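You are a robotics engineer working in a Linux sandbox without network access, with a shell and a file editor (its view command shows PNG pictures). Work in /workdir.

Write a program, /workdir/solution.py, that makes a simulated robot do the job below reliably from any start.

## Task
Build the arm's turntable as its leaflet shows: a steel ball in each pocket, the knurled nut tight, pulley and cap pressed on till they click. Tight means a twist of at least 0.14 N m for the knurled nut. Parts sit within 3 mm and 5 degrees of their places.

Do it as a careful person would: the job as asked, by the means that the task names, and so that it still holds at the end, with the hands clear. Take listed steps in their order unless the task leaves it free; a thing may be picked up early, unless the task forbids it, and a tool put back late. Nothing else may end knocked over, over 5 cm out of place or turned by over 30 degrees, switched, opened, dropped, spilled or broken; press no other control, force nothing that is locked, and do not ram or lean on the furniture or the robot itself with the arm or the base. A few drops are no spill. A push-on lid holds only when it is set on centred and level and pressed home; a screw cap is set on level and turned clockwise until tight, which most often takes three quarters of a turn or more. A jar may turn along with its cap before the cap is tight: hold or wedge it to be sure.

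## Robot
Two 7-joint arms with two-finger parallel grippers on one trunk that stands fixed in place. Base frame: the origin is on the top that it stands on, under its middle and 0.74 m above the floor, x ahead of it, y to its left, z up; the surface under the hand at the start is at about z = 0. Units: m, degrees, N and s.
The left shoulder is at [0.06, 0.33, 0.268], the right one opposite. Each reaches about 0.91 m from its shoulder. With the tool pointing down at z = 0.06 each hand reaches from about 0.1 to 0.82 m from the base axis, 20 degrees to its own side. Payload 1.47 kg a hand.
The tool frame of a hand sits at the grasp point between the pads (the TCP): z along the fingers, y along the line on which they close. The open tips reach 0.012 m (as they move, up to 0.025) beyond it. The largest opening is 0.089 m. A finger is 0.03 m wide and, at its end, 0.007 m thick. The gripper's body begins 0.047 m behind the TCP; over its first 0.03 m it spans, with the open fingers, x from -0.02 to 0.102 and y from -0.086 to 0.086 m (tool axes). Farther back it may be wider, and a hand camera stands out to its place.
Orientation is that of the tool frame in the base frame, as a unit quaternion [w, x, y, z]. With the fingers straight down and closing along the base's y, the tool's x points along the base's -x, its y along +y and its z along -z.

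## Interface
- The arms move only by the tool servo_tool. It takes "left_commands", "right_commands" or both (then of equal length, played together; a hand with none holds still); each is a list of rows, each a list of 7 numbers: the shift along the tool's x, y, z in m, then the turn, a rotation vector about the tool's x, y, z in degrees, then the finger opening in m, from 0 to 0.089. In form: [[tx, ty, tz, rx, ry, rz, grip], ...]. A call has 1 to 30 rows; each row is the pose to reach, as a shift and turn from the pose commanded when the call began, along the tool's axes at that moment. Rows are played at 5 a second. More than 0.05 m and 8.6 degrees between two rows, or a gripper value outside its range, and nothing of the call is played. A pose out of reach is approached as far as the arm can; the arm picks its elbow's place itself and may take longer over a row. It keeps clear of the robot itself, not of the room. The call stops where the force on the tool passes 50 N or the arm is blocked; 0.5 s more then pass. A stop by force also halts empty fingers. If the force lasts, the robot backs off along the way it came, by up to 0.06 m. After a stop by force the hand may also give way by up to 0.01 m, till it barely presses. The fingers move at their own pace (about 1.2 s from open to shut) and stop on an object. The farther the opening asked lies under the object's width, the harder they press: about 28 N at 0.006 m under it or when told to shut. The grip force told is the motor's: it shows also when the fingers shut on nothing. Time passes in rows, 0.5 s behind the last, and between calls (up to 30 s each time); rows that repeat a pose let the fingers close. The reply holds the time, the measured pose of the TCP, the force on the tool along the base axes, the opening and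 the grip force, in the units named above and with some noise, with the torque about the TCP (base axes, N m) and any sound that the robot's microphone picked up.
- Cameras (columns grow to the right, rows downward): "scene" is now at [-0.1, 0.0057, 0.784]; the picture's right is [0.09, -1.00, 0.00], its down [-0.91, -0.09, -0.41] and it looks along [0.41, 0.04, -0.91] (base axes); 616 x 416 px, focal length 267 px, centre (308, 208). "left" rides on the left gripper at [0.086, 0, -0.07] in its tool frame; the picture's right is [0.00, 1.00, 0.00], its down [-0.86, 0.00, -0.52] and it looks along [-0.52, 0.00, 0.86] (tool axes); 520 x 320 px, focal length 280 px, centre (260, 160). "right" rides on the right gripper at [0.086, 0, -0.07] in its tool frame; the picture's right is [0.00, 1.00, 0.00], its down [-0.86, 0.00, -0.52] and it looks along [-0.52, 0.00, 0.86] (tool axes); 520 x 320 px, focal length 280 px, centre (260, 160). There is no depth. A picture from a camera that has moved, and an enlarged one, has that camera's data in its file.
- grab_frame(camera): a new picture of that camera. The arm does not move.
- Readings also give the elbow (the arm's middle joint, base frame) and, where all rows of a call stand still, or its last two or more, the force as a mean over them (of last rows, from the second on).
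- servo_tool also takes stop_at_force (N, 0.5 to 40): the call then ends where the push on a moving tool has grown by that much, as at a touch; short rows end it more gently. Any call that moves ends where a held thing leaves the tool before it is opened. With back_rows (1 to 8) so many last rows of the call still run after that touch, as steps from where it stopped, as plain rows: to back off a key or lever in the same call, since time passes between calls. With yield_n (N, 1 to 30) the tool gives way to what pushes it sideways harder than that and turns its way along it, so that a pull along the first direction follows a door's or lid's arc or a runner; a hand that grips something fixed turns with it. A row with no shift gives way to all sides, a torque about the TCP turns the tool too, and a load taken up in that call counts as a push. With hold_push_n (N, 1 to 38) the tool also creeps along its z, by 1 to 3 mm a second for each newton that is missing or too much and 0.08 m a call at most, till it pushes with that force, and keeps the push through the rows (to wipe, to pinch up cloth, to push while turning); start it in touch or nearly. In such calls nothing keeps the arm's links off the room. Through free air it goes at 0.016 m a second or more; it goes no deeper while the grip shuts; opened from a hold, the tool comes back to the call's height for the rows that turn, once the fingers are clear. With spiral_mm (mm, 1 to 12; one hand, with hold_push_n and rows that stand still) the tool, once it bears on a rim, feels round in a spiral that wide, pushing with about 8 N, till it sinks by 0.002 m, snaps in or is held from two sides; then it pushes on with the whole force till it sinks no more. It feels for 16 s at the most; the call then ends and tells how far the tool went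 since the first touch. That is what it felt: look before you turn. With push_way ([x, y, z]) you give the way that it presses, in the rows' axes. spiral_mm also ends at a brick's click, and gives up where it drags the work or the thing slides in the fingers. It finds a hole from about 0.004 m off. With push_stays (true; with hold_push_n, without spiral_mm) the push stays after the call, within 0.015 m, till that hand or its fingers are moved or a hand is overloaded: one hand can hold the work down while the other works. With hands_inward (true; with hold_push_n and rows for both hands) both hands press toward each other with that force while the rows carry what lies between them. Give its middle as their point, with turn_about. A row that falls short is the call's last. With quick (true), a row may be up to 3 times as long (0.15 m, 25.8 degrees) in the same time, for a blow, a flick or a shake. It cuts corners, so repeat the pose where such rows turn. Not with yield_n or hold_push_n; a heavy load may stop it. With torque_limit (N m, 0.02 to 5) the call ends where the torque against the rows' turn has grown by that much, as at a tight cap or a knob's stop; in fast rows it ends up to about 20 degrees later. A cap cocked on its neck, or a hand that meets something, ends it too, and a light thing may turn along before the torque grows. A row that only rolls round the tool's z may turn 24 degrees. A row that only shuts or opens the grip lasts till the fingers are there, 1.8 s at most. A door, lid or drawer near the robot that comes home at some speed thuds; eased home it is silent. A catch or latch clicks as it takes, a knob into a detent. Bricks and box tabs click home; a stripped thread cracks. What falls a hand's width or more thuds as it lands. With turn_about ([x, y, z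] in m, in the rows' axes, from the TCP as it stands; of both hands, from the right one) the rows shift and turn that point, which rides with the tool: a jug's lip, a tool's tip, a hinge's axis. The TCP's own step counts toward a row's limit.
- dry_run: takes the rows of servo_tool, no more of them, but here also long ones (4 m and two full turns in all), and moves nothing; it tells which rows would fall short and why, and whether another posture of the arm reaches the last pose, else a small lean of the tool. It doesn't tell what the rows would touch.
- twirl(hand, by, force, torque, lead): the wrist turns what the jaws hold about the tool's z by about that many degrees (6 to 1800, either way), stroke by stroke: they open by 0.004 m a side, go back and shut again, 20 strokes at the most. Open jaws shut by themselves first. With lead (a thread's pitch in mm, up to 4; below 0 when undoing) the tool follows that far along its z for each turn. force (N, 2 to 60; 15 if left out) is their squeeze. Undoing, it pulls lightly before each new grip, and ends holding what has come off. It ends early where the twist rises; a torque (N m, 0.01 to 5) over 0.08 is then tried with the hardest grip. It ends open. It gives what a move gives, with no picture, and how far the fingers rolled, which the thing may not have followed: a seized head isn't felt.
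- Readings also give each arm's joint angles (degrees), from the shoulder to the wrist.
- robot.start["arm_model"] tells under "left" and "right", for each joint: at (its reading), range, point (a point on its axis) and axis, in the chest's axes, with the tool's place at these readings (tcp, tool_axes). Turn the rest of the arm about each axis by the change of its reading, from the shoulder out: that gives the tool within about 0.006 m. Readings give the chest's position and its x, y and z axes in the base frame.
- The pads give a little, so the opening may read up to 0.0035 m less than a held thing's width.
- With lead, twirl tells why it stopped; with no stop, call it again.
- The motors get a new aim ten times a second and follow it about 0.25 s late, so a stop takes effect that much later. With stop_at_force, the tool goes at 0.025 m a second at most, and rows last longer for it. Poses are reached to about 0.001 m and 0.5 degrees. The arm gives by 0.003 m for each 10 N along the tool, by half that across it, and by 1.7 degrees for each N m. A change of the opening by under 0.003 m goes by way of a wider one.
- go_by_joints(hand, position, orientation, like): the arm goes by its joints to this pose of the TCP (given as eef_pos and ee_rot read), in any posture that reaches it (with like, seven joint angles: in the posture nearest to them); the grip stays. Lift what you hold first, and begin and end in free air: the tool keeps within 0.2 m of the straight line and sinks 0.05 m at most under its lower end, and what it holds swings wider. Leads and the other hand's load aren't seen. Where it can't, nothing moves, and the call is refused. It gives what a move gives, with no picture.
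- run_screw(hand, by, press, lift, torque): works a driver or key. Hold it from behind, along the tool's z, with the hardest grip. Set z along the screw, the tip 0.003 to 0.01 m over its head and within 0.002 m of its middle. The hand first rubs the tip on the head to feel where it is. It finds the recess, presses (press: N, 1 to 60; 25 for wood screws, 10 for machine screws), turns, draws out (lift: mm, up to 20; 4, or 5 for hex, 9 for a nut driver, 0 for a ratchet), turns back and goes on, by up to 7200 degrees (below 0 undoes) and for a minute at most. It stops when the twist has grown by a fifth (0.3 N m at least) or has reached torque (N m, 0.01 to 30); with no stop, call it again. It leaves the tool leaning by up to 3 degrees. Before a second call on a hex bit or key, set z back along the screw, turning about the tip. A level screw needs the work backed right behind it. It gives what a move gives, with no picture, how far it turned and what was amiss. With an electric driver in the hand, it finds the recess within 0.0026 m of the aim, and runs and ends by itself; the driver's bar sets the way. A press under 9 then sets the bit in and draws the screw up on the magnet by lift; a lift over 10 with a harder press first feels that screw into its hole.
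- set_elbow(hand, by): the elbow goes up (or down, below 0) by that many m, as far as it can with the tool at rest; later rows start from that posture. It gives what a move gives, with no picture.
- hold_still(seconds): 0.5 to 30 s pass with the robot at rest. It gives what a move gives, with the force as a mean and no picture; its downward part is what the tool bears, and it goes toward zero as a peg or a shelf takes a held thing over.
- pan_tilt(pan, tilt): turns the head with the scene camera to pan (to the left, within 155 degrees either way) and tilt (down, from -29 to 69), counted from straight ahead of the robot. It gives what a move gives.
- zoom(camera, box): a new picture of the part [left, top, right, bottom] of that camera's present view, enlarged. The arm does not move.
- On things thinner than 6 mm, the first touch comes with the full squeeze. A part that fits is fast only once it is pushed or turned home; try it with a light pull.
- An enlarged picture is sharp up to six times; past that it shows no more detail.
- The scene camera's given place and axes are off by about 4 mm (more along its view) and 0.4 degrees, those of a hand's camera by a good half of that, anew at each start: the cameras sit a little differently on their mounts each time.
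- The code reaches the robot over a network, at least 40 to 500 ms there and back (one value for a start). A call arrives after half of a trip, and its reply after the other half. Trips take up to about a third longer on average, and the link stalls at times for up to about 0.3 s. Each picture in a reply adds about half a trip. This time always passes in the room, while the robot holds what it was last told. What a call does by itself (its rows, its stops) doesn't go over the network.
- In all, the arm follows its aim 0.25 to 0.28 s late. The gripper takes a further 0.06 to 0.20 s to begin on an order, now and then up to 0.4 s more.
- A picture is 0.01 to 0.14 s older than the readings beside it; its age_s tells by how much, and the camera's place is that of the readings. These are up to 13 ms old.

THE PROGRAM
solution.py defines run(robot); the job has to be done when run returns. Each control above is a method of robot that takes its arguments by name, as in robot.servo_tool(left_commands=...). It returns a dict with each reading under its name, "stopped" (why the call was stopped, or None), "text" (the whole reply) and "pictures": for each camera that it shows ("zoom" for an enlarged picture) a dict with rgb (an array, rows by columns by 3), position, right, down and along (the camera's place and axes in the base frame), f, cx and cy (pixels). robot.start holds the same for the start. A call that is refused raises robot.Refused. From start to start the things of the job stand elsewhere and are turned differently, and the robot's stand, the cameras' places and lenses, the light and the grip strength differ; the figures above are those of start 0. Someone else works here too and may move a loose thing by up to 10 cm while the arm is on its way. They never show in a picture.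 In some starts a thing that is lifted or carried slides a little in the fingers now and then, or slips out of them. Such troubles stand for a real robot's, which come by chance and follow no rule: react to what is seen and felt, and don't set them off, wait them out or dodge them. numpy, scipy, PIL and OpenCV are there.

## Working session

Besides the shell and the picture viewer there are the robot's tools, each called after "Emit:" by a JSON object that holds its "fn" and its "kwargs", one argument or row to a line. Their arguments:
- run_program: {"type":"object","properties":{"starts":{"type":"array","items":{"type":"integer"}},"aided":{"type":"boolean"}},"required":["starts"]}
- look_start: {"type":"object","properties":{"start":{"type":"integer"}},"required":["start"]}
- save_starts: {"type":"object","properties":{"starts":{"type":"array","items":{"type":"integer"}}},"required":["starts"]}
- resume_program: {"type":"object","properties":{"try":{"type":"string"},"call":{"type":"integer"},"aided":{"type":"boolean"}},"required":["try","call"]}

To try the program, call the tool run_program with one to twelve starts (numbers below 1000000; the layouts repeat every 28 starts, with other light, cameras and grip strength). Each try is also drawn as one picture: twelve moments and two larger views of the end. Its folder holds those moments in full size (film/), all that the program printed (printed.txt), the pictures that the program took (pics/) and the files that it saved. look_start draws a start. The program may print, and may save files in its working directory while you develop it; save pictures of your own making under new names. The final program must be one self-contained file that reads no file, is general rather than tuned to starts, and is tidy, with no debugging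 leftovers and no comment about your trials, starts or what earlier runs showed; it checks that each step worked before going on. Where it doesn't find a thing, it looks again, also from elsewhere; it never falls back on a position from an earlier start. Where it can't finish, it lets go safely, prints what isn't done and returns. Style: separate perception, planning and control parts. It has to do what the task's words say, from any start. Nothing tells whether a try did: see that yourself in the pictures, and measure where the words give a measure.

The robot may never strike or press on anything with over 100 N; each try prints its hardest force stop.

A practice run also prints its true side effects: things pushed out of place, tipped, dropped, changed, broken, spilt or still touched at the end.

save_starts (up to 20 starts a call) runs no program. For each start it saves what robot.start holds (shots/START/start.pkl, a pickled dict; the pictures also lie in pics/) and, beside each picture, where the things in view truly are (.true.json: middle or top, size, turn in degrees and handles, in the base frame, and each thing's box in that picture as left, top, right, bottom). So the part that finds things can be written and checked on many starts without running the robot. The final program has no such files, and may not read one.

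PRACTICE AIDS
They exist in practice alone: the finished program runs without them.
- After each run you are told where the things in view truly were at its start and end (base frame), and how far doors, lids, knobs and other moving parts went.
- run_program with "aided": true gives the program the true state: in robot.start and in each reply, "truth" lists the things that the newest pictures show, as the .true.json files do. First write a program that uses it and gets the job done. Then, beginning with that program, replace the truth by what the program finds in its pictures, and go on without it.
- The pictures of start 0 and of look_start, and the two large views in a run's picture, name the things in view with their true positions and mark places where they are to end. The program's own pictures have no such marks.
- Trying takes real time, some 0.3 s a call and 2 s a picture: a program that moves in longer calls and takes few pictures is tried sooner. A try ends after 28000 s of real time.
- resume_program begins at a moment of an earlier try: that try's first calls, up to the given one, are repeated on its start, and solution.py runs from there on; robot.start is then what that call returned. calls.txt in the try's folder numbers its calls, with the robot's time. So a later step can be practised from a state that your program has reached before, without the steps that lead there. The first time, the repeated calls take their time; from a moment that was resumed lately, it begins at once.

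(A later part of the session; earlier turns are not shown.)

```bash
cd /workdir; head -c 20000 src/60_job.py
```

```text
# ---------------------------------------------------------------- the job

PARKING = np.array([(0.30, 0.50, 0.35), (0.08, 0.70, 0.35)])   # for the left hand; mirrored for the right
CALIBRATION_VIEWS = ((60, 0, 0.21), (120, 15, 0.33), (180, -15, 0.22), (240, 0, 0.33), (300, 15, 0.21))
ALL_ROUND = ((60, 15), (120, 0), (180, 15), (240, 0), (300, 15))   # turn and pitch of each view
NEAR, WIDE = 0.04, 0.09   # how far round a place a fallen part is looked for
MOST_MISSES = 14          # so many times a part is looked for from all round in vain
SQUEEZE = 0.007
BALL_RELEASE = 0.0085
NUT_TORQUE = 0.2
CLICKING = {PULLEY: 0.05, CAP: 0.0}   # with the opening at which the fingertips bear on their tops


class Scout:
    """Moves the cameras about to find the turntable and the parts."""

    def __init__(self, robot):
        self.arms = [Arm(robot, side) for side in ('left', 'right')]
        self.head = Head(robot, self.arms)
        self.bench = Bench(self.head.aim())

    def park(self, arm):
        if arm.parked:
            return
        usual, further = PARKING * [1, np.sign(arm.kinematics.shoulder[1]), 1]
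        place = usual if apart(usual, self.bench.turntable) > 0.33 else further
        arm.travel(arm.kinematics.resting(place, arm.joints), self.bench.obstacles())
        arm.parked = True

    def make_way_for(self, arm):
        for other in self.arms:
            if other is not arm:
                self.park(other)

    def view_from_above(self, target, distance, arms=None, **wishes):
        """Bring a hand's camera to face a target; tells which hand."""
        obstacles = self.bench.obstacles()
        offers = [(arm, arm.best(viewing_choices(target, distance, arm.points(), **wishes), obstacles))
                  for arm in arms or self.arms]
        offers = [(arm, choice) for arm, choice in offers if choice and choice.crowding < 0.7]
        if not offers:
            raise Mishap('no hand can look there')
        arm, choice = min(offers, key=lambda offer: offer[1].cost + offer[0].reluctance())
        self.make_way_for(arm)
        arm.travel(choice.posture, obstacles)
        return arm

    def get_bearings(self):
        """Find the base and the backdrop, true up the cameras on the base, and take stock of the parts."""
        bench = self.bench
        self.make_way_for(None)
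        bench.front = backdrop_front(self.head.look(bench.turntable, 0.6), BACKDROP_ROWS)
        seen = detect(self.head.look(bench.turntable, 0.28), bench.turntable, 0.3, [BASE])
        if seen:
            bench.turntable = seen[0].foot
        else:
            self.sweep_for_turntable()
        bench.mounted.append(BASE)
        for arm in sorted(self.arms, key=lambda arm: apart(arm.kinematics.shoulder, bench.turntable)):
            self.calibrate(arm)
        if seen and apart(seen[0].foot, bench.turntable) < 0.02:
            self.head.frame_error = seen[0].foot - bench.turntable
        self.survey()

    def sweep_for_turntable(self):
        bench, part = self.bench, self.bench.landmark()
        for place in sorted(bench.cells(0.18), key=lambda place: apart(place, bench.turntable)):
            with suppress(Mishap):
                arm = self.view_from_above(place, 0.4, [arm for arm in self.arms if arm.holding])
                seen = detect(arm.look().without(arm.held_solids()), place + part.seat * UP, 0.2, [part])
                if seen:
                    bench.turntable = at_height(seen[0].foot, 0)
                    return
        raise Stuck('the turntable is nowhere to be seen')

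    def sight_turntable(self, arm):
        """A view of the turntable and the foot that it shows; Mishap, with its new place noted, if it has moved."""
        bench, part = self.bench, self.bench.landmark()
        view, guess = arm.look(bench.seat(part), 0.08).without(arm.held_solids()), Pose(bench.seat(part))
        pose, support = fit(view, part, guess, 0.005) if arm.calibrated else fit_at_any_distance(view, part, guess)
        if support > part.crisp:
            return view, pose.position - part.seat * UP
        seen = detect(arm.look().without(arm.held_solids()), bench.seat(part), 0.14, [part])
        if seen:
            bench.turntable = at_height(seen[0].foot, 0)
        else:
            self.sweep_for_turntable()
        raise Mishap('the turntable was not where it had been')

    def calibrate(self, arm):
        """Measure how the camera sits on the hand, and the base's place, from views all round the base."""
        bench = self.bench
        for offset in (0, 20, -20):
            sightings = []
            for turn, pitch, distance in CALIBRATION_VIEWS:
                yaw = arm.kinematics.bearing(bench.turntable) + turn + offset
                with suppress(Mishap):
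                    self.view_from_above(bench.turntable, distance, [arm], wished_yaw=yaw, wished_pitch=pitch)
                    sightings.append(self.sight_turntable(arm))
            if len(sightings) < 4:
                continue
            error, foot, misfit = calibrate(*zip(*sightings))
            if misfit < 0.6:
                if not any(other.calibrated for other in self.arms) or apart(foot, bench.turntable) > 0.004:
                    bench.turntable = at_height(foot, 0)
                arm.camera_error, arm.frame_error, arm.calibrated = error, foot - bench.turntable, True
                return

    def survey(self):
        """Look over the work area with the scene camera, piece by piece."""
        self.make_way_for(None)
        for x, y in product((0.17, 0.47), (-0.3, 0.0, 0.3)):
            centre = np.array([x, self.bench.turntable[1] + y, 0.0])
            self.bench.note(self.head.look(centre, 0.19), centre, 0.16, close=False)

    def look_round(self, place, yaw=None):
        """Look at the table round a place with a hand's camera."""
        place = at_height(place, 0)
        try:
            arm = self.view_from_above(place, 0.33, wished_yaw=yaw, wished_pitch=-15)
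        except Mishap:
            self.bench.looks.append(2 * (apart(self.bench.cells(), place) < 0.1))
        else:
            self.bench.note(arm.look(place, 0.16), place, 0.15, close=True)

    def circle_round(self, place, sides):
        """Face a place from several sides with one hand's camera, pausing at each."""
        arm = min(self.arms, key=lambda arm: apart(arm.kinematics.shoulder, place) + 0.2 * arm.reluctance())
        for turn, pitch in sides:
            with suppress(Mishap):
                self.view_from_above(place, 0.24, [arm], wished_yaw=arm.kinematics.bearing(place) + turn, wished_pitch=pitch)
                yield arm

    def follow_turntable(self, arm):
        """Look at the turntable and take in how far it has crept."""
        view, foot = self.sight_turntable(arm)
        exact = self.bench.landmark() is BASE or apart(foot, self.bench.turntable) > 0.0012
        self.bench.turntable = at_height(foot if exact else (foot + self.bench.turntable) / 2, 0)
        return view

    def look_over(self, part, place, half=NEAR):
        """Look from all round for a part that may lie anyhow near a place; tells the thing, or None."""
        if self.bench.misses.count(part) >= MOST_MISSES:
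            raise Stuck(f'the {part.name} cannot be made out anywhere')
        views = [arm.look(place, half + part.radius) for arm in self.circle_round(place, ALL_ROUND)]
        found = self.bench.recognise(views, part, place, half) if len(views) > 2 else None
        if found and half > NEAR and found.score > 0.65 and apart(found.foot, self.bench.turntable) > 0:
            return self.look_over(part, found.middle)
        if found and found.score > 0.82:
            return self.bench.adopt(found)
        self.bench.misses.append(part)
        return None

    def look_for_stray(self, part, place):
        """Look for a part that may have fallen on to the turntable or on to other things; tells whether it is there."""
        bench, middle, views = self.bench, at_height(place, 0.03), []
        if part is not BALL:
            return bool(self.look_over(part, middle, WIDE))
        tried = [yaw for thing in bench.things if thing.stray for yaw in thing.tried_yaws]
        bench.things = [thing for thing in bench.things if not thing.stray]
        for arm in self.circle_round(middle, product((180, 60, 300), [0])):
            if apart(place, bench.turntable) < 0.01:
                self.count_balls(self.follow_turntable(arm))
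            views.append(arm.look(middle, WIDE + 2 * part.radius))
        found = list(filter(bench.may_be_stray_ball, detect_at_any_height(views, middle, part))) if len(views) > 1 else []
        bench.things += [replace(bench.settle(thing), score=1.0, tried_yaws=tried) for thing in found[:1]]
        return bool(found)

    def count_balls(self, view):
        """Take in which pockets hold a ball; tells which ones the view shows."""
        bench = self.bench
        view = view.without(part_solids(BASE, Pose(bench.turntable))[2:])
        bench.pockets = pocket_angles(view, bench.turntable, bench.pockets, bench.filled)
        verdicts = [holds_ball(view, bench.pocket(index)) for index in range(POCKETS)]
        shown = np.array([verdict is not None for verdict in verdicts])
        bench.filled = np.where(shown, np.array(verdicts, bool), bench.filled)
        return shown

    def likeliest(self, part, least, known=()):
        """The best candidate for a part other than known ones, or None; it is looked over if it may have tumbled."""
        bench = self.bench
        upset = part in bench.upset and part is not BALL
        for thing in bench.candidates(part, least - 0.15 * upset):
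            if thing in known:
                continue
            if upset and not thing.examined:
                if found := self.look_over(part, thing.middle):
                    return found
                if thing.stray:
                    bench.things.remove(thing)
                    bench.lost.append(thing)
                if thing.stray or thing.belief < 0.9:
                    thing.doubts += 2
                    continue
            return thing
        return None

    def track_down(self, fallen):
        """Look for a part where it fell: on the table, on the turntable, on other things."""
        bench, part, before = self.bench, fallen.part, list(self.bench.things)
        self.look_round(fallen.foot)
        found, distance = self.likeliest(part, 0.9, before), apart(fallen.foot, bench.turntable)
        if distance < 0.11 + part.radius and (part is BALL or not found):
            found = self.look_for_stray(part, bench.turntable) or found
        if distance > 0.08 and not found:
            self.look_for_stray(part, fallen.foot)

    def search(self, part):
        """Look ever wider for a part, pausing between looks: where it was lost, from the head, then all over."""
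        bench = self.bench
        while fallen := bench.next_lead(part, only_strays=True):
            self.track_down(fallen)
        yield
        for yaw in (None, 90, 270):
            while lead := bench.next_lead(part):
                yield self.track_down(lead) if lead.stray else self.look_round(lead.foot, yaw)
            yield self.survey()
            for doubtful in bench.candidates(part, 0.0)[:3]:
                yield self.look_round(doubtful.foot, yaw)
            for _ in range(8):
                yield self.look_round(bench.least_seen(), yaw)
            if part in bench.upset:
                yield self.look_for_stray(part, bench.turntable)
            bench.upset.setdefault(part, [])

    def find(self, part):
        """A thing of that kind, with more doubt allowed the longer the search goes on; None if no more is needed."""
        for looks, _ in enumerate(self.search(part)):
            if part is BALL and self.bench.filled.all():
                return None
            if thing := self.likeliest(part, 0.9 - 0.01 * looks):
                return thing
        raise Stuck(f'no {part.name} is to be seen')


class Builder(Scout):
    """Fetches the parts and fits them."""

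    def plan_grasp(self, arm, thing):
        return arm.best(grasp_choices(thing), self.bench.obstacles(but=thing), approached=True)

    def plan_placing(self, arm, grip, foot):
        return arm.best(placing_choices(grip, foot), self.bench.obstacles(turntable=apart(foot, self.bench.turntable) > 0))

    def best_arm(self, thing):
        """The arm that can best take a thing, and if possible also fit it."""
        costs = {}
        for arm in self.arms:
            if grasp := self.plan_grasp(arm, thing):
                placing = self.plan_placing(arm, grasp.grip, thing.foot if thing.stray else self.bench.turntable + 0.1 * UP)
                costs[arm] = grasp.cost + (placing.cost if placing else 8) + arm.reluctance() + 2 * thing.tried_arms.count(arm)
        if not costs:
            self.bench.doubt(thing)
            raise Mishap('it lies out of reach')
        return min(costs, key=costs.get)

    def stand_off(self, arm, thing):
        """Bring the open fingers close over a thing, if they have room round it; tells the grasp."""
        choice = self.plan_grasp(arm, thing)
        if choice is None or choice.crowding > min(1.1 + 0.2 * len(thing.tried_arms), 1.9):
            raise Mishap('the fingers have no room round it')
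        if arm.pose.turn_to(choice.pose) > 3:
            arm.travel(choice.posture, self.bench.obstacles())
        arm.move(choice.pose.backed(STANDOFF))
        return choice

    def approach(self, arm, thing):
        """Bring the open fingers close over a thing, looking twice on the way; tells the grasp."""
        bench, part, expected = self.bench, thing.part, min(thing.score, 0.85) - 0.05
        choice = self.plan_grasp(arm, thing)
        try:
            arm.travel(choice.posture, bench.obstacles())
        except Mishap:
            thing.tried_yaws.append(choice.yaw)
            raise
        arm.set_fingers(approach_opening(choice.grip))
        if thing.stray:
            return self.stand_off(arm, thing)
        view, known = arm.look(thing.foot, part.radius + 0.05), list(bench.things)
        bench.note(view, thing.foot, 0.065, close=True)
        tray = on_tray(view, thing)
        pose, support = fit(view, part, Pose(thing.foot), 0.006)
        if thing not in bench.things or thing.score < expected:
            if support < max(part.crisp, 0.5) or (part is BALL and tray):
                thing.tried_yaws.append(choice.yaw)
                bench.lost.append(thing)
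                raise Mishap('it was not where it had been seen')
            bench.things, thing.score = known, expected + 0.05   # the outline shows, so it is glare that hides the colour
        thing.foot = pose.position if support > part.crisp else thing.foot
        sightings = [(view.pose.position, thing.foot)]
        for _ in range(3):
            choice = self.stand_off(arm, thing)
            view, planned = arm.look(thing.foot, part.radius + 0.012), thing.foot
            pose, support = fit(view, part, Pose(planned), 0.007)
            if support < part.crisp:
                bench.doubt(thing)
                raise Mishap('its outline does not show where it should')
            thing.foot = pose.position
            sightings.append((view.pose.position, pose.position))
            height = height_on_tray(part, triangulate(part, sightings, planned)[2]) if tray else 0.0
            thing.foot = seen_higher(view.pose.position, thing, height)
            if norm(thing.foot - planned) < 0.0025:
                break
        return replace(choice, pose=choice.grip.hand(thing.foot, choice.yaw))

    def grasp(self, arm, thing):
        """Close the fingers on a thing; tells the yaw of the hand."""
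        part = thing.part
        self.make_way_for(arm)
        thing.tried_arms.append(arm)
        choice = self.approach(arm, thing)
        thing.tried_yaws.append(choice.yaw)
        goal = choice.pose.raised(-0.0015 if part is WASHER else 0)
        if not arm.reaches([goal]):
            raise Mishap('the hand cannot come down on it that way')
        self.bench.upset.setdefault(part, []).append(thing.foot)
        thing.examined = False
        met = arm.feel_to(goal, 3) and norm(arm.pose.position - choice.pose.position) > (0.006 if thing.stray else 0.003)
        if not met:
            arm.set_fingers(choice.grip.width - SQUEEZE)
        if met or not arm.has(choice.grip):
            if thing.stray and part is BALL:
                self.bench.doubt(thing)
            raise Mishap('the fingers met something on the way down' if met else 'the fingers did not close on it')
        grip = choice.grip.seen_at(thing.foot, arm.pose)
        arm.holding = replace(grip, middle=grip.middle * [1, 0, 1])
        self.bench.take(thing)
        if part is not BALL and thing.axis[2] == 1:
            arm.holding = self.inspect_grip(arm) or arm.holding
        return choice.yaw

    def inspect_grip(self, arm):
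        """The grip as the hand's camera shows it, or None if the part does not show as it should."""
        part, held = arm.holding.part, arm.holding.held(arm.pose)
        view = arm.look(held.place(part.height / 2 * UP), part.radius + 0.006)
        pose, support = fit(view, part, arm.holding.held(arm.pose), 0.005)
        return arm.holding.seen_at(pose.position, arm.pose) if support > part.crisp else None

    def check_hold(self, arm):
        if not arm.has(arm.holding):
            raise Mishap('it slipped out of the fingers')

    def lift(self, arm):
        """Lift the held part clear of the other parts; tells whether it came freely."""
        part, held = arm.holding.part, arm.holding.held(arm.pose)
        lowest = arm.pose.place(arm.holding.middle)[2] - part.depth(held.axes[:, 2])
        near = apart(held.position, self.bench.turntable) < part.radius + BASE.radius and held.position[2] > 0.01
        rise = (self.bench.top() + 0.015 + 0.3 * part.radius if near else 0.035) - lowest
        return rise < 0.002 or not arm.feel_to(arm.way_up(rise), 12, step=0.004)

    def release(self, arm, rise):
        arm.set_fingers(arm.holding.width + 0.007)
        arm.holding = None
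        arm.move(arm.pose.raised(rise), step=0.02)

    def plan_setting_down(self, arm):
        """A free spot for the held part, if possible one with room for an upright grip, and the pose for it."""
        part, offers = arm.holding.part, []
        for spot in self.bench.free_spots(self.head.look(self.bench.turntable, 0.4), part, arm.pose.position):
            choice = self.plan_placing(arm, arm.holding, spot + 0.004 * UP)
            if choice and choice.crowding < 0.6:
                grasps = [self.plan_grasp(other, Thing(part, spot)) for other in self.arms]
                offers.append((min((grasp.cost for grasp in grasps if grasp), default=np.inf), spot, choice))
                if offers[-1][0] < 1.5:
                    break
        if not offers:
            raise Stuck(f'there is no room to set the {part.name} down')
        return min(offers, key=lambda offer: offer[0])[1:]

    def set_down(self, arm):
        """Put the held part on the table, to be gripped afresh."""
        part, leaning = arm.holding.part, arm.holding.lean[2] < 1
        spot, choice = self.plan_setting_down(arm)
        arm.carry([choice.pose.raised(0.026 + 0.4 * part.radius)], self.bench.obstacles())
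        arm.feel_to(choice.pose.raised(-0.007), 3)
        self.check_hold(arm)
        self.bench.things.append(Thing(part, spot, stray=leaning, examined=not leaning))
        self.release(arm, 0.05)

    def plan_pocket(self, arm):
        """The empty pocket that the held ball is best put in, and the pose for that."""
        offers = [(index, self.plan_placing(arm, arm.holding, self.bench.pocket(index) + BALL_RELEASE * UP))
                  for index in np.flatnonzero(~self.bench.filled)]
        offers = [(index, choice) for index, choice in offers if choice and 
```

```bash
cd /workdir; tail -c +20001 src/60_job.py; cat dev/t_rg5.py; cat dev/trace.py; cat dev/build.sh; cat dev/ed.py
```

```text
choice.crowding < 1]
        if not offers:
            raise Mishap('the hand reaches no empty pocket')
        return min(offers, key=lambda offer: offer[1].cost)

    def fit_ball(self, arm):
        bench = self.bench
        for _ in range(3):
            index, choice = self.plan_pocket(arm)
            arm.carry([choice.pose.raised(0.05)], bench.obstacles())
            self.check_hold(arm)
            self.count_balls(self.follow_turntable(arm))
            goal = choice.grip.hand(bench.pocket(index) + BALL_RELEASE * UP, choice.yaw)
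            if not bench.filled[index] and norm(goal.position - choice.pose.position) < 0.008:
                break
        else:
            raise Mishap('no empty pocket was found')
        arm.move(goal.raised(0.02))
        if arm.feel_to(goal, 3) and norm(arm.pose.position - goal.position) > 0.003:
            raise Mishap('the hand met something over the pocket')
        self.check_hold(arm)
        self.release(arm, 0.085)
        bench.filled[index] = True

    def check_balls(self):
        """Look until every pocket has been seen to hold a ball."""
        seen = np.zeros(POCKETS, bool)
        for arm in self.circle_round(self.bench.seat(CAGE), product((180, 60, 300), [-15])):
            seen |= self.count_balls(self.follow_turntable(arm))
            if seen.all():
                break
        if not self.bench.filled.all():
            raise Mishap('a pocket is still empty')
        self.bench.mounted.append(BALL)

    def bring_over_spindle(self, arm):
        """Hold the part just over the spindle; tells the yaw of the hand."""
        bench, part = self.bench, arm.holding.part
        choice = self.plan_placing(arm, arm.holding, bench.seat(part))
        if choice is None or choice.crowding > 1:
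            raise Mishap('this hand cannot fit it')
        clear = (bench.top() + 0.014) * UP
        over = arm.holding.hand(bench.turntable + clear, choice.yaw)
        aside = 0.14 * over.axes[:, 1] * np.sign((arm.pose.position - over.position) @ over.axes[:, 1])
        lookouts = [over.shifted(shift) for shift in (aside, -aside, aside + 0.08 * UP, -aside + 0.08 * UP)]
        arm.carry(lookouts if part in (CAGE, PLATTER) else [over], bench.obstacles())
        self.check_hold(arm)
        self.follow_turntable(arm)
        arm.move(arm.holding.hand(bench.turntable + clear, choice.yaw), step=0.02)
        grip = self.inspect_grip(arm)
        if grip is None or norm(grip.middle - arm.holding.middle) > 0.0012:
            raise Mishap('it slid in the fingers')
        return choice.yaw

    def clicked(self):
        return any('snap' in arm.sounds for arm in self.arms)

    def lower(self, arm, yaw, height):
        """Lower the held part on the spindle towards a height, feeling for the way in if it catches."""
        part = arm.holding.part
        for catches in range(4):
            if catches:
                arm.push_down(8, spiral_mm=2)
            hand = arm.holding.hand(self.bench.turntable + (height - 0.002) * UP, yaw)
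            if arm.pose.position[2] - hand.position[2] > 0.001 and not self.clicked():
                arm.feel_to(hand, 6 if part in CLICKING else 4)
            self.check_hold(arm)
            if arm.holding.held(arm.pose).position[2] < height + part.slack or self.clicked():
                return
        raise Mishap('it does not go down on the spindle')

    def press_home(self, arm, part, yaw):
        """Press on a part's top with the fingertips till it clicks."""
        opening = CLICKING[part]
        touching = Pose(self.bench.seat(part) + (part.height + fingertip(opening)) * UP, hand_axes(yaw))
        arm.set_fingers(opening)
        arm.move(touching.raised(0.04), touching.raised(0.012), step=0.02)
        for force in (15, 25, 35):
            if not self.clicked():
                arm.feel_to(touching.raised(-0.015), force)
        arm.move(touching.raised(0.05), step=0.02)

    def screw_on(self, arm):
        """Turn the nut down the thread until the twist says that it is tight."""
        for _ in range(6):
            report = arm.twirl(by=720, lead=THREAD_PITCH_MM, torque=NUT_TORQUE)
            if 'nothing' in report:
                raise Mishap('the fingers lost it while turning')
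            if 'twist' in report and arm.holding.held(arm.pose).position[2] < NUT.seat + NUT.slack:
                return
        raise Mishap('it does not get tight')

    def sits_level(self, view, part, height):
        """Whether a view shows a part level and centred on the spindle at a height."""
        pose, support = fit(view, part, Pose(at_height(self.bench.turntable, height)), 0.004)
        return support > part.crisp and apart(pose.position, self.bench.turntable) < 0.0025

    def seat_part(self, arm, yaw):
        """Bring the held part home on the spindle, let go, and see that it sits in its place."""
        bench, part = self.bench, arm.holding.part
        look = partial(arm.look, bench.seat(part) + part.height / 2 * UP, part.radius + 0.012)
        self.lower(arm, yaw, BASE.height - 0.002 if part is NUT else part.seat)
        if part is WASHER and not self.sits_level(look(), part, arm.holding.held(arm.pose).position[2]):
            raise Mishap('it has tipped in the fingers')
        if part is NUT:
            self.screw_on(arm)
        self.release(arm, max(0.05, 0.125 - part.seat))
        bench.lost.append(Thing(part, bench.turntable, stray=True))
        if part in CLICKING and not self.clicked():
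            self.press_home(arm, part, yaw)
            if not self.clicked():
                raise Mishap('it did not click')
        view = look()
        if not self.sits_level(view, part, part.seat):
            raise Mishap('it does not sit in its place')
        bench.mounted.append(part)
        if part is CAGE:
            self.count_balls(view)

    def fetch_and_fit(self, part):
        thing = self.find(part)
        if thing is None:
            self.check_balls()
        elif thing.stray:
            self.put_right(thing)
        else:
            arm = self.best_arm(thing)
            self.grasp(arm, thing)
            if not self.lift(arm):
                raise Mishap('it did not come up with the hand')
            if needs_fresh_grip(thing, arm.holding):
                self.set_down(arm)
            elif part is BALL:
                self.fit_ball(arm)
            else:
                self.seat_part(arm, self.bring_over_spindle(arm))

    def put_right(self, stray):
        """Deal with a part that has fallen: bring it home if it is on the spindle, else lay it on the table."""
        bench, part = self.bench, stray.part
        on_spindle = apart(stray.foot, bench.turntable) < 0.0005
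        fast = part is not NUT and (part not in CLICKING or self.clicked())
        if on_spindle and fast and stray.foot[2] < part.seat + 0.001 and part is not CAGE:
            bench.things.remove(stray)
            bench.mounted.append(part)
            return
        arm = self.best_arm(stray)
        yaw = self.grasp(arm, stray)
        if on_spindle:
            self.seat_part(arm, yaw)
        elif self.lift(arm):
            self.set_down(arm)
        else:
            raise Mishap('it did not come up with the hand')

    def clear_hands(self):
        """After a mishap: hands empty and clear, and whatever they held accounted for."""
        for arm in self.arms:
            if arm.parked:
                continue
            if arm.holding and arm.has(arm.holding) and not self.clicked() and self.lift(arm):
                self.set_down(arm)
                continue
            if arm.holding:
                self.bench.lost.append(Thing(arm.holding.part, arm.pose.position, stray=True))
                arm.holding = None
            arm.set_fingers(arm.opening + 0.007)
            if arm.pose.position[2] < 0.15:
                arm.retreat(0.05)

    def mount(self, part):
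        """Fit all there is of a part, trying again after mishaps."""
        for arm in self.arms:
            arm.sounds = ''
        in_trouble = False
        for _ in range(4 * POCKETS if part is BALL else 16):
            try:
                if in_trouble:
                    self.clear_hands()
                self.fetch_and_fit(part)
                in_trouble = False
            except Mishap as mishap:
                print(f'{part.name}: {mishap}')
                in_trouble = True
            if part in self.bench.mounted:
                return
        raise Stuck(f'the {part.name} could not be fitted')

    def withdraw(self):
        """Let go safely and take the hands away, as far as that can be done."""
        for step in (self.clear_hands, self.clear_hands, partial(self.make_way_for, None)):
            with suppress(Mishap, Stuck):
                step()


def run(robot):
    builder = Builder(robot)
    try:
        builder.get_bearings()
        for part in ORDER:
            builder.mount(part)
    except (Stuck, Mishap, robot.Refused) as trouble:
        missing = ', '.join(part.name for part in ORDER if part not in builder.bench.mounted)
        print(f'Not done: {missing} ({trouble}).')
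    else:
        print('The turntable is built.')
    builder.withdraw()
from t_rg import *
from collections import Counter
C=Counter(); T=[]; t0=time.time()
for o in D:
    v=mk(o); G=grid(o); c=at_height(o['centre'],0); S=tray_studs(v,c,o['half'])
    for s in S:
        k=apart(G,s.foot).argmin(); ok=apart(G[k],s.foot)<0.003 and (s.part is TRAY_PEG)==(k==len(G)-1); C[o['half'],s.part.name,bool(ok)]+=1
        if not ok: print(o['run'],o['i'],s.part.name,np.round((s.foot-G[k])*1000),k)
    for k,g in enumerate(G):
        if np.all(abs(g-c)<o['half']-0.012) and v.sees(g+circle(0.011,0.008,round_angles(8))).all() and not any(apart(g,s.foot)<0.004 for s in S) and not any(apart(g,t['centre'])<0.016 for t in o['truth']): C[o['half'],'missed',k==len(G)-1]+=1
    for t in o['truth']:
        if t['name']=='brass washer' and apart(t['centre'],c)<0.01 and o['half']==0.065: T.append((t['foot_top_z'][0],v.mean('green',at_height(t['centre'],0.004)+circle(0.019,0,round_angles(24)))))
print(sorted(C.items()),(time.time()-t0)/len(D)); print(sorted(np.round(T,3).tolist(),key=lambda r:r[1])[:12])


# ======== dev tracer (not part of the final program)
import pickle as _pk, time as _time, traceback as _tb, builtins as _bi, zlib as _zl
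_LOG=open('trace.txt','w',buffering=1); _PICS=[]; _FITS=[]; _S=dict(t=0,n=0,truth=[],calls=0)
_NAMES={'base':'turntable base','bearing':'sealed bearing','spacer':'nylon spacer','washer':'brass washer','pulley':'toothed pulley'}
def _r(a,k=1000,n=1): return np.round(np.asarray(a,float)*k,n).tolist()
def _w(*a): _bi.print(f"[{_S['t']:.0f}s c{_S['calls']}]",*a,file=_LOG)
def print(*a): _w('PRINT',*a); _bi.print(f"[{_S['t']:.0f}]",*a)
def _truth(part,foot):
    T=[t for t in _S['truth'] if t['name']==_NAMES.get(part.name,part.name)]
    if not T: return ''
    t=min(T,key=lambda t:apart(t['centre'],foot))
    return f"err{_r(foot-at_height(t['centre'],t['foot_top_z'][0]))} z{t['foot_top_z'][0]} tilt{t['tilt']}"
class _Robot:
    def __init__(s,r): s._r=r; s.start=r.start; s.Refused=r.Refused
    def __getattr__(s,name):
        def f(**kw):
            _S['calls']+=1
            try: r=getattr(s._r,name)(**kw)
            except s.Refused as e: _w('REFUSED',name,e,kw if name=='go_by_joints' else '',_S.get('q')); raise
            _S['t']=r.get('t',_S['t'])
            if r.get('pictures') and name in('zoom','grab_frame'):
                p=dict(list(r['pictures'].values())[0]); p['shape']=p['rgb'].shape; p['rgb']=cv2.imencode('.png',np.ascontiguousarray(p['rgb'],np.uint8))[1].tobytes()
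                _S['truth']=r.get('truth',[]); _PICS.append(dict(cam=kw['camera'],pic=p,truth=_S['truth'],t=_S['t'])); _w('  pic',len(_PICS)-1,kw)
            elif name=='dry_run':
                if 'fall short' in r['text']: _w('  dry',r['text'][:260].replace('\n',' '))
            else:
                h=kw.get('hand') or ('left' if 'left_commands' in kw else 'right'); rows=kw.get(h+'_commands',[])
                w,x,y,z=r[h+'_ee_rot']; yp=yaw_and_pitch(Rotation.from_quat([x,y,z,w]).as_matrix())
                _S['q']={k:r[k+'_joint angles'] for k in('left','right')}
                known=('t:','left_','right_','chest','head','left joints allow','right joints allow')
                extra=' '.join(l for l in r['text'].split('\n') if not l.startswith(known))
                _w(' ',name[:5],h[0],len(rows),{k:v for k,v in kw.items() if not k.endswith('commands') and k not in('position','orientation','like','hand','push_way')} or '',_r(r[h+'_eef_pos']),_r(yp,1,0),'F',r[h+'_ft_force'],'o',_r(r[h+'_opening']),r[h+'_gripper_force'],extra[:300])
            return r
        return f
_fit=fit
def fit(view,part,pose,reach):
    p,s=_fit(view,part,pose,reach)
    if _S.get('quiet'): return p,s
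    _w('  fit',part.name,'at',_r(p.position),'shift',_r(pose.local(p.position))[:2],'support',round(s,2),_truth(part,p.position))
    _FITS.append(dict(pic=len(_PICS)-1,part=part.name,pose=(p.position,p.axes),guess=pose.position,reach=reach,view=(view.pose.position,view.pose.axes),support=s,wood=_S.get('wood'),clear=np.packbits(view.clear>0.5)))
    return p,s
def _quiet(name,show):
    g=globals()[name]
    def f(*a):
        _S['quiet']=1
        try: r=g(*a)
        finally: _S['quiet']=0
        show(r,*a); return r
    globals()[name]=f
def _mark(views,**k):
    for p,v in zip(_PICS[-len(views):],views): p.update(view=(v.pose.position,v.pose.axes),wood=_S.get('wood'),clear=np.packbits(v.clear>0.5),**k)
_quiet('fit_at_any_distance',lambda r,v,P,p:(_w('  fit*',_r(r[0].position),round(r[1],2)),_mark([v])))
_quiet('height_on_spindle',lambda r,V,P,c:_w('  on spindle',r,_truth(P,c)))
_quiet('detect_at_any_height',lambda r,V,c,P:_w('  stray',[(_r(t.foot,n=0),round(t.score,2)) for t in r if P is not BALL or t.foot[2]>0.019][:4],_truth(P,r[0].foot if r else c)))
_rec=Bench.recognise
def _rc(s,V,P,place,half):
    _mark(V); r=_rec(s,V,P,place,half); T=[t for p in _PICS[-len(V):] for t in p['truth'] if t['name']==_NAMES.get(P.name,P.name)]
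    _PICS[-1]['rec']=dict(n=len(V),part=P.name,place=place,half=half,turntable=s.turntable,mounted=[q.name for q in s.mounted],found=r and (r.foot,r.axis,r.score))
    _w('  RECOGNISE',P.name,len(V),'pics to',len(_PICS)-1,half,r and (_r(r.middle,n=0),'tilt',round(tilt_of(r.axis)),'score',round(r.score,2),'stray' if r.stray else ''),'TRUE',T and (_r(T[0]['centre'],n=0),T[0]['tilt'])); return r
Bench.recognise=_rc
_look=Arm.look
def _lk(s,*a):
    v=_look(s,*a); _mark([v]); _PICS[-1]['wood']=s.wood; return v
Arm.look=_lk
_cm=colour_maps
def colour_maps(rgb,wood): _S['wood']=wood; return _cm(rgb,wood)
_detect=detect
def detect(view,centre,half,parts,**k):
    F=_detect(view,centre,half,parts,**k); _w('  detect',[(t.part.name.split()[-1],*_r(t.foot[:2],n=0),round(t.score,2)) for t in F])
    _PICS[-1].update(view=(view.pose.position,view.pose.axes),wood=_S.get('wood'),centre=centre,half=half,clear=np.packbits(view.clear>0.5)); return F
_cal=calibrate
def calibrate(v,f):
    e,foot,m=_cal(v,f); _w('  calibrate',_r(e.position),_r(np.degrees(to_rotvec(e.axes)),1,2),_r(foot),round(m,2),_truth(BASE,foot)); return e,foot,m
_tri=triangulate
def triangulate(p,s,g):
    f=_tri(p,s,g); _w('  triangulate',_r(f),_truth(p,f)); return f
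def _wrap(cls,name,after=None):
    g=getattr(cls,name)
    def f(s,*a,**k):
        if not after: _w(name,*[getattr(x,'side',None) or getattr(getattr(x,'part',x),'name','') for x in a])
        r=g(s,*a,**k)
        if after: _w('  '+name,after(s,r,*a))
        return r
    setattr(cls,name,f)
for _n in 'calibrate survey look_round look_for_stray look_over grasp set_down fit_ball bring_over_spindle clear_hands put_right seat_part check_balls'.split():
    if hasattr(Builder,_n): _wrap(Builder,_n)
_wrap(Builder,'plan_grasp',lambda s,c,arm,t:(arm.side,_r(t.foot),c and (int(c.yaw),round(float(c.grip.pitch)),round(tilt_of(c.grip.lean)),_r(c.grip.middle),round(float(c.cost),2),round(float(c.crowding),2))))
_wrap(Builder,'inspect_grip',lambda s,g,arm:(g and _r(g.middle),'was',_r(arm.holding.middle)))
_wrap(Builder,'count_balls',lambda s,g,v:(round(float(np.degrees(s.bench.pockets[0])),1),''.join(('?' if not k else 'o' if f else '.') for f,k in zip(s.bench.filled,g))))
_run=run
def run(robot):
    t0=_time.time()
    try: _run(_Robot(robot))
    except Exception: _w(_tb.format_exc()); _bi.print(_tb.format_exc()[-700:])
    finally: import resource; _w('real',_time.time()-t0,'cpu',_time.process_time(),'MB',resource.getrusage(0).ru_maxrss/1e3); _pk.dump(dict(pics=_PICS,fits=_FITS),open('log.pkl','wb'))
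#!/bin/sh
cd /workdir; cat src/*.py > solution.py
for f in "$@"; do cat dev/$f.py >> solution.py; done
python3 -m py_compile solution.py && wc -l solution.py
def sub(path,a,b,n=1):
    s=open(path).read(); assert s.count(a)>=1,(path,a); assert n!=1 or s.count(a)==1,(path,a,s.count(a)); open(path,'w').write(s.replace(a,b))
def between(path,a,b,new):
    s=open(path).read(); i=s.index(a); j=s.index(b,i) if b else len(s); open(path,'w').write(s[:i]+new+s[j:])
H,G,P,V,N,C,J=['/workdir/src/'+f for f in ('00_head.py','10_geometry.py','20_parts.py','30_perception.py','40_planning.py','50_control.py','60_job.py')]
```

```bash
cd /workdir; cat dev/t_rg.py; cat dev/rg_data.py; ls /tmp/rg.pkl; cd dev; time python3 t_rg5.py | tail -50; nproc; free -g
```

```text
from log import *
D=pickle.load(open('/tmp/rg.pkl','rb'))
def mk(o):
    p=dict(o['pic']); p['rgb']=cv2.imdecode(np.frombuffer(p['rgb'],np.uint8),1); f=o['f']
    v=View(p,f['wood']); v.pose=Pose(*f['view']); v.clear=np.unpackbits(f['clear'])[:v.clear.size].reshape(v.clear.shape).astype(np.float32); return v
def grid(o):
    lay=int(o['run'].split('start')[1])%28; off=(-0.05,0.05) if lay==0 else (0,-0.4) if lay in(10,11) else (0,0)
    return np.array([(x+off[0],y+off[1],0) for x in (0.2495,0.2915,0.3335,0.3755) for y in (-0.153,-0.195,-0.237) if (x,y)!=(0.3755,-0.195)])
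RING=replace(TRAY_RING,edges=mm((9,8,4),(6,8,8)))
if __name__=='__main__':
    R=[]
    for o in D:
        v=mk(o); G=grid(o); ov=Overhead(v,at_height(o['centre'],0),o['half']); sc=ov.likeness(TRAY_RING); sm=cv2.GaussianBlur(sc,(0,0),1)
        for i,j in np.argwhere((sm>=ndimage.maximum_filter(sm,2*int(0.005/ov.step)+1))&(sc>0.3)):
            p=ov.points[i,j]; pose,s=fit(v,RING,Pose(p),0.003); R.append((apart(G,pose.position).min()*1000,sc[i,j],s,o['half']))
    R=np.array(R); pickle.dump(R,open('/tmp/rgR.pkl','wb'))
    for h in (0.065,0.15):
      for nm,k in (('true',R[:,0]<3),('false',R[:,0]>5),('mid',(R[:,0]>=3)&(R[:,0]<=5))):
        k=k&(R[:,3]==h); print(h,nm,k.sum()); k.sum() and print(np.percentile(R[k,1:3],[0,2,10,50,90,98,100],axis=0).T)
from log import *
out=[]
for r in sorted(glob.glob('/workdir/runs/02[4578]_*/log.pkl')):
    L=Log(r.split('/')[-2]); n=0
    for i,p in enumerate(L.pics):
        if 'centre' in p and p['cam']!='scene' and p['half'] in (0.065,0.15):
            v=L.view(i); c=p['centre']
            if v.mean('green',c+circle(np.array([[0.02],[0.035]]),0.004,round_angles(24)))>0.12 or (abs(c[0]-0.31)<0.07 and min(abs(c[1]+0.195),abs(c[1]+0.595))<0.05):
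                f=next((f for f in L.fits if f['pic']==i),None) or p
                out.append(dict(run=L.run[-11:],i=i,pic=p['pic'],f=f,centre=c,half=p['half'],truth=p['truth']))
print(len(out)); pickle.dump(out,open('/tmp/rg.pkl','wb'))
/tmp/rg.pkl
/024_start1 98 tray peg [-18.  12.   0.] 5
024_start11 163 tray ring [ 3. -2.  0.] 1
024_start11 163 tray peg [-16. -20.   0.] 4
/024_start2 122 tray peg [-11.  28.   0.] 10
/024_start5 84 tray peg [-10. -21.   0.] 4
/024_start5 84 tray peg [ 7. -2.  0.] 1
/024_start5 84 tray peg [ 8. -1.  0.] 0
025_start12 71 tray ring [ 13. -15.   0.] 10
025_start13 130 tray ring [ 4. -1.  0.] 4
/025_start3 137 tray ring [ 4. -1.  0.] 1
/025_start3 137 tray ring [ 3. -2.  0.] 4
/025_start3 137 tray ring [ 4. -1.  0.] 5
/025_start3 168 tray ring [ 4. -1.  0.] 1
/025_start3 198 tray ring [ 14. -15.   0.] 10
/025_start3 219 tray ring [ 3. -2.  0.] 0
/025_start3 219 tray ring [ 4. -1.  0.] 2
/025_start3 219 tray ring [ 4. -2.  0.] 4
025_start39 154 tray ring [ 4. -1.  0.] 5
025_start39 193 tray ring [ 4. -1.  0.] 0
025_start39 193 tray ring [ 4. -1.  0.] 1
025_start39 193 tray ring [ 17. -11.   0.] 10
025_start39 194 tray ring [ 3. -1.  0.] 2
025_start39 196 tray ring [ 14. -11.   0.] 10
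027_start57 83 tray ring [ 4. -0.  0.] 2
027_start66 82 tray ring [ 15. -12.   0.] 10
028_start84 171 tray ring [ 4. -2.  0.] 5
028_start84 171 tray ring [ 15. -12.   0.] 10
028_start84 182 tray ring [ 13. -13.   0.] 10
028_start84 189 tray ring [ 4. -1.  0.] 2
028_start85 112 tray peg [ -5. -21.   0.] 4
028_start85 112 tray peg [  2. -11.   0.] 2
028_start85 112 tray peg [-11.  21.   0.] 10
028_start85 112 tray peg [  3. -13.   0.] 0
028_start85 112 tray peg [  2. -10.   0.] 1
028_start85 112 tray peg [ 2. 11.  0.] 2
028_start85 119 tray peg [-1. -1.  0.] 9
028_start87 105 tray peg [-11.  29.   0.] 10
028_start89 109 tray peg [-11.  21.   0.] 5
028_start89 117 tray peg [-11.  20.   0.] 5
028_start96 35 tray peg [-11. -19.   0.] 4
028_start96 90 tray peg [ 6. -8.  0.] 4
028_start96 90 tray peg [ 6. -5.  0.] 5
028_start97 92 tray ring [ 4. -2.  0.] 4
028_start97 92 tray ring [ 4. -2.  0.] 5
[((0.065, 'missed', False), 15), ((0.065, 'missed', True), 1), ((0.065, 'tray peg', False), 18), ((0.065, 'tray peg', True), 35), ((0.065, 'tray ring', False), 5), ((0.065, 'tray ring', True), 373), ((0.15, 'missed', False), 69), ((0.15, 'missed', True), 8), ((0.15, 'tray peg', False), 1), ((0.15, 'tray peg', True), 20), ((0.15, 'tray ring', False), 20), ((0.15, 'tray ring', True), 200)] 0.5817246770858765
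[[0.004, 0.551], [0.004, 0.717], [0.004, 0.811], [0.004, 0.826], [0.004, 0.854], [0.004, 0.86], [0.004, 0.872], [0.004, 0.875], [0.004, 0.899], [0.004, 0.906], [0.004, 0.927], [0.004, 0.934]]
2
               total        used        free      shared  buff/cache   available
Mem:               3           0           3           0           0           3
Swap:              0           0           0
real	0m59.306s
user	1m1.819s
sys	0m3.715s
```

```bash
cd /workdir; cat dev/lib.py; cat dev/wash.py
```

```text
import glob,pickle,time,sys
exec('\n'.join(open(f).read() for f in sorted(glob.glob('/workdir/src/*.py'))))
np.set_printoptions(precision=2,suppress=True,linewidth=170)
import glob,re,sys
for r in sorted(glob.glob('runs/02[4789]_*/trace.txt')+glob.glob('runs/0[3-9]*/trace.txt')):
    if len(sys.argv)>1 and not re.search(sys.argv[1],r): continue
    L=open(r).read().split('\n'); out=[]
    for i,l in enumerate(L):
        if re.search(r'\] grasp \w+ washer',l):
            plan=fit=o=None; res='?'
            for m in L[i+1:i+60]:
                if 'plan_grasp' in m and o is None: plan=m
                if 'fit washer' in m and o is None: fit=m
                if re.search(r'servo . 1 ',m) and fit and 'inspect' not in m and o is None and re.search(r'o (\S+) (\S+)',m) and float(re.search(r' o (\S+)',m)[1])<29: o=re.search(r'F (\[.*?\]) o (\S+) (\S+)',m)
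                if 'PRINT' in m: res=m.split('washer:')[-1][:32]; break
                if re.search(r'\] (grasp|seat_part)',m): res='ok'; break
            p=re.search(r'\[[^\]]*, (\S+)\], \((\d+), (-?\d+), \d+, \[(\S+),.*\], (\S+), (\S+)\)',plan) if plan and 'None' not in plan else None
            z=re.search(r'z(\S+) tilt(\d+)',fit or '')
            if z and float(z[1])>0.002 and p: out.append(f"y{p[2]} p{p[3]} a{p[4]} c{p[6]} z{p[1]}/{z[1][-1]} t{z[2]} o{o and o[2]} Fz{o and o[1].split(',')[-1][:-1]}:{res}")
    if out: print(r[5:-10],' | '.join(out))
```

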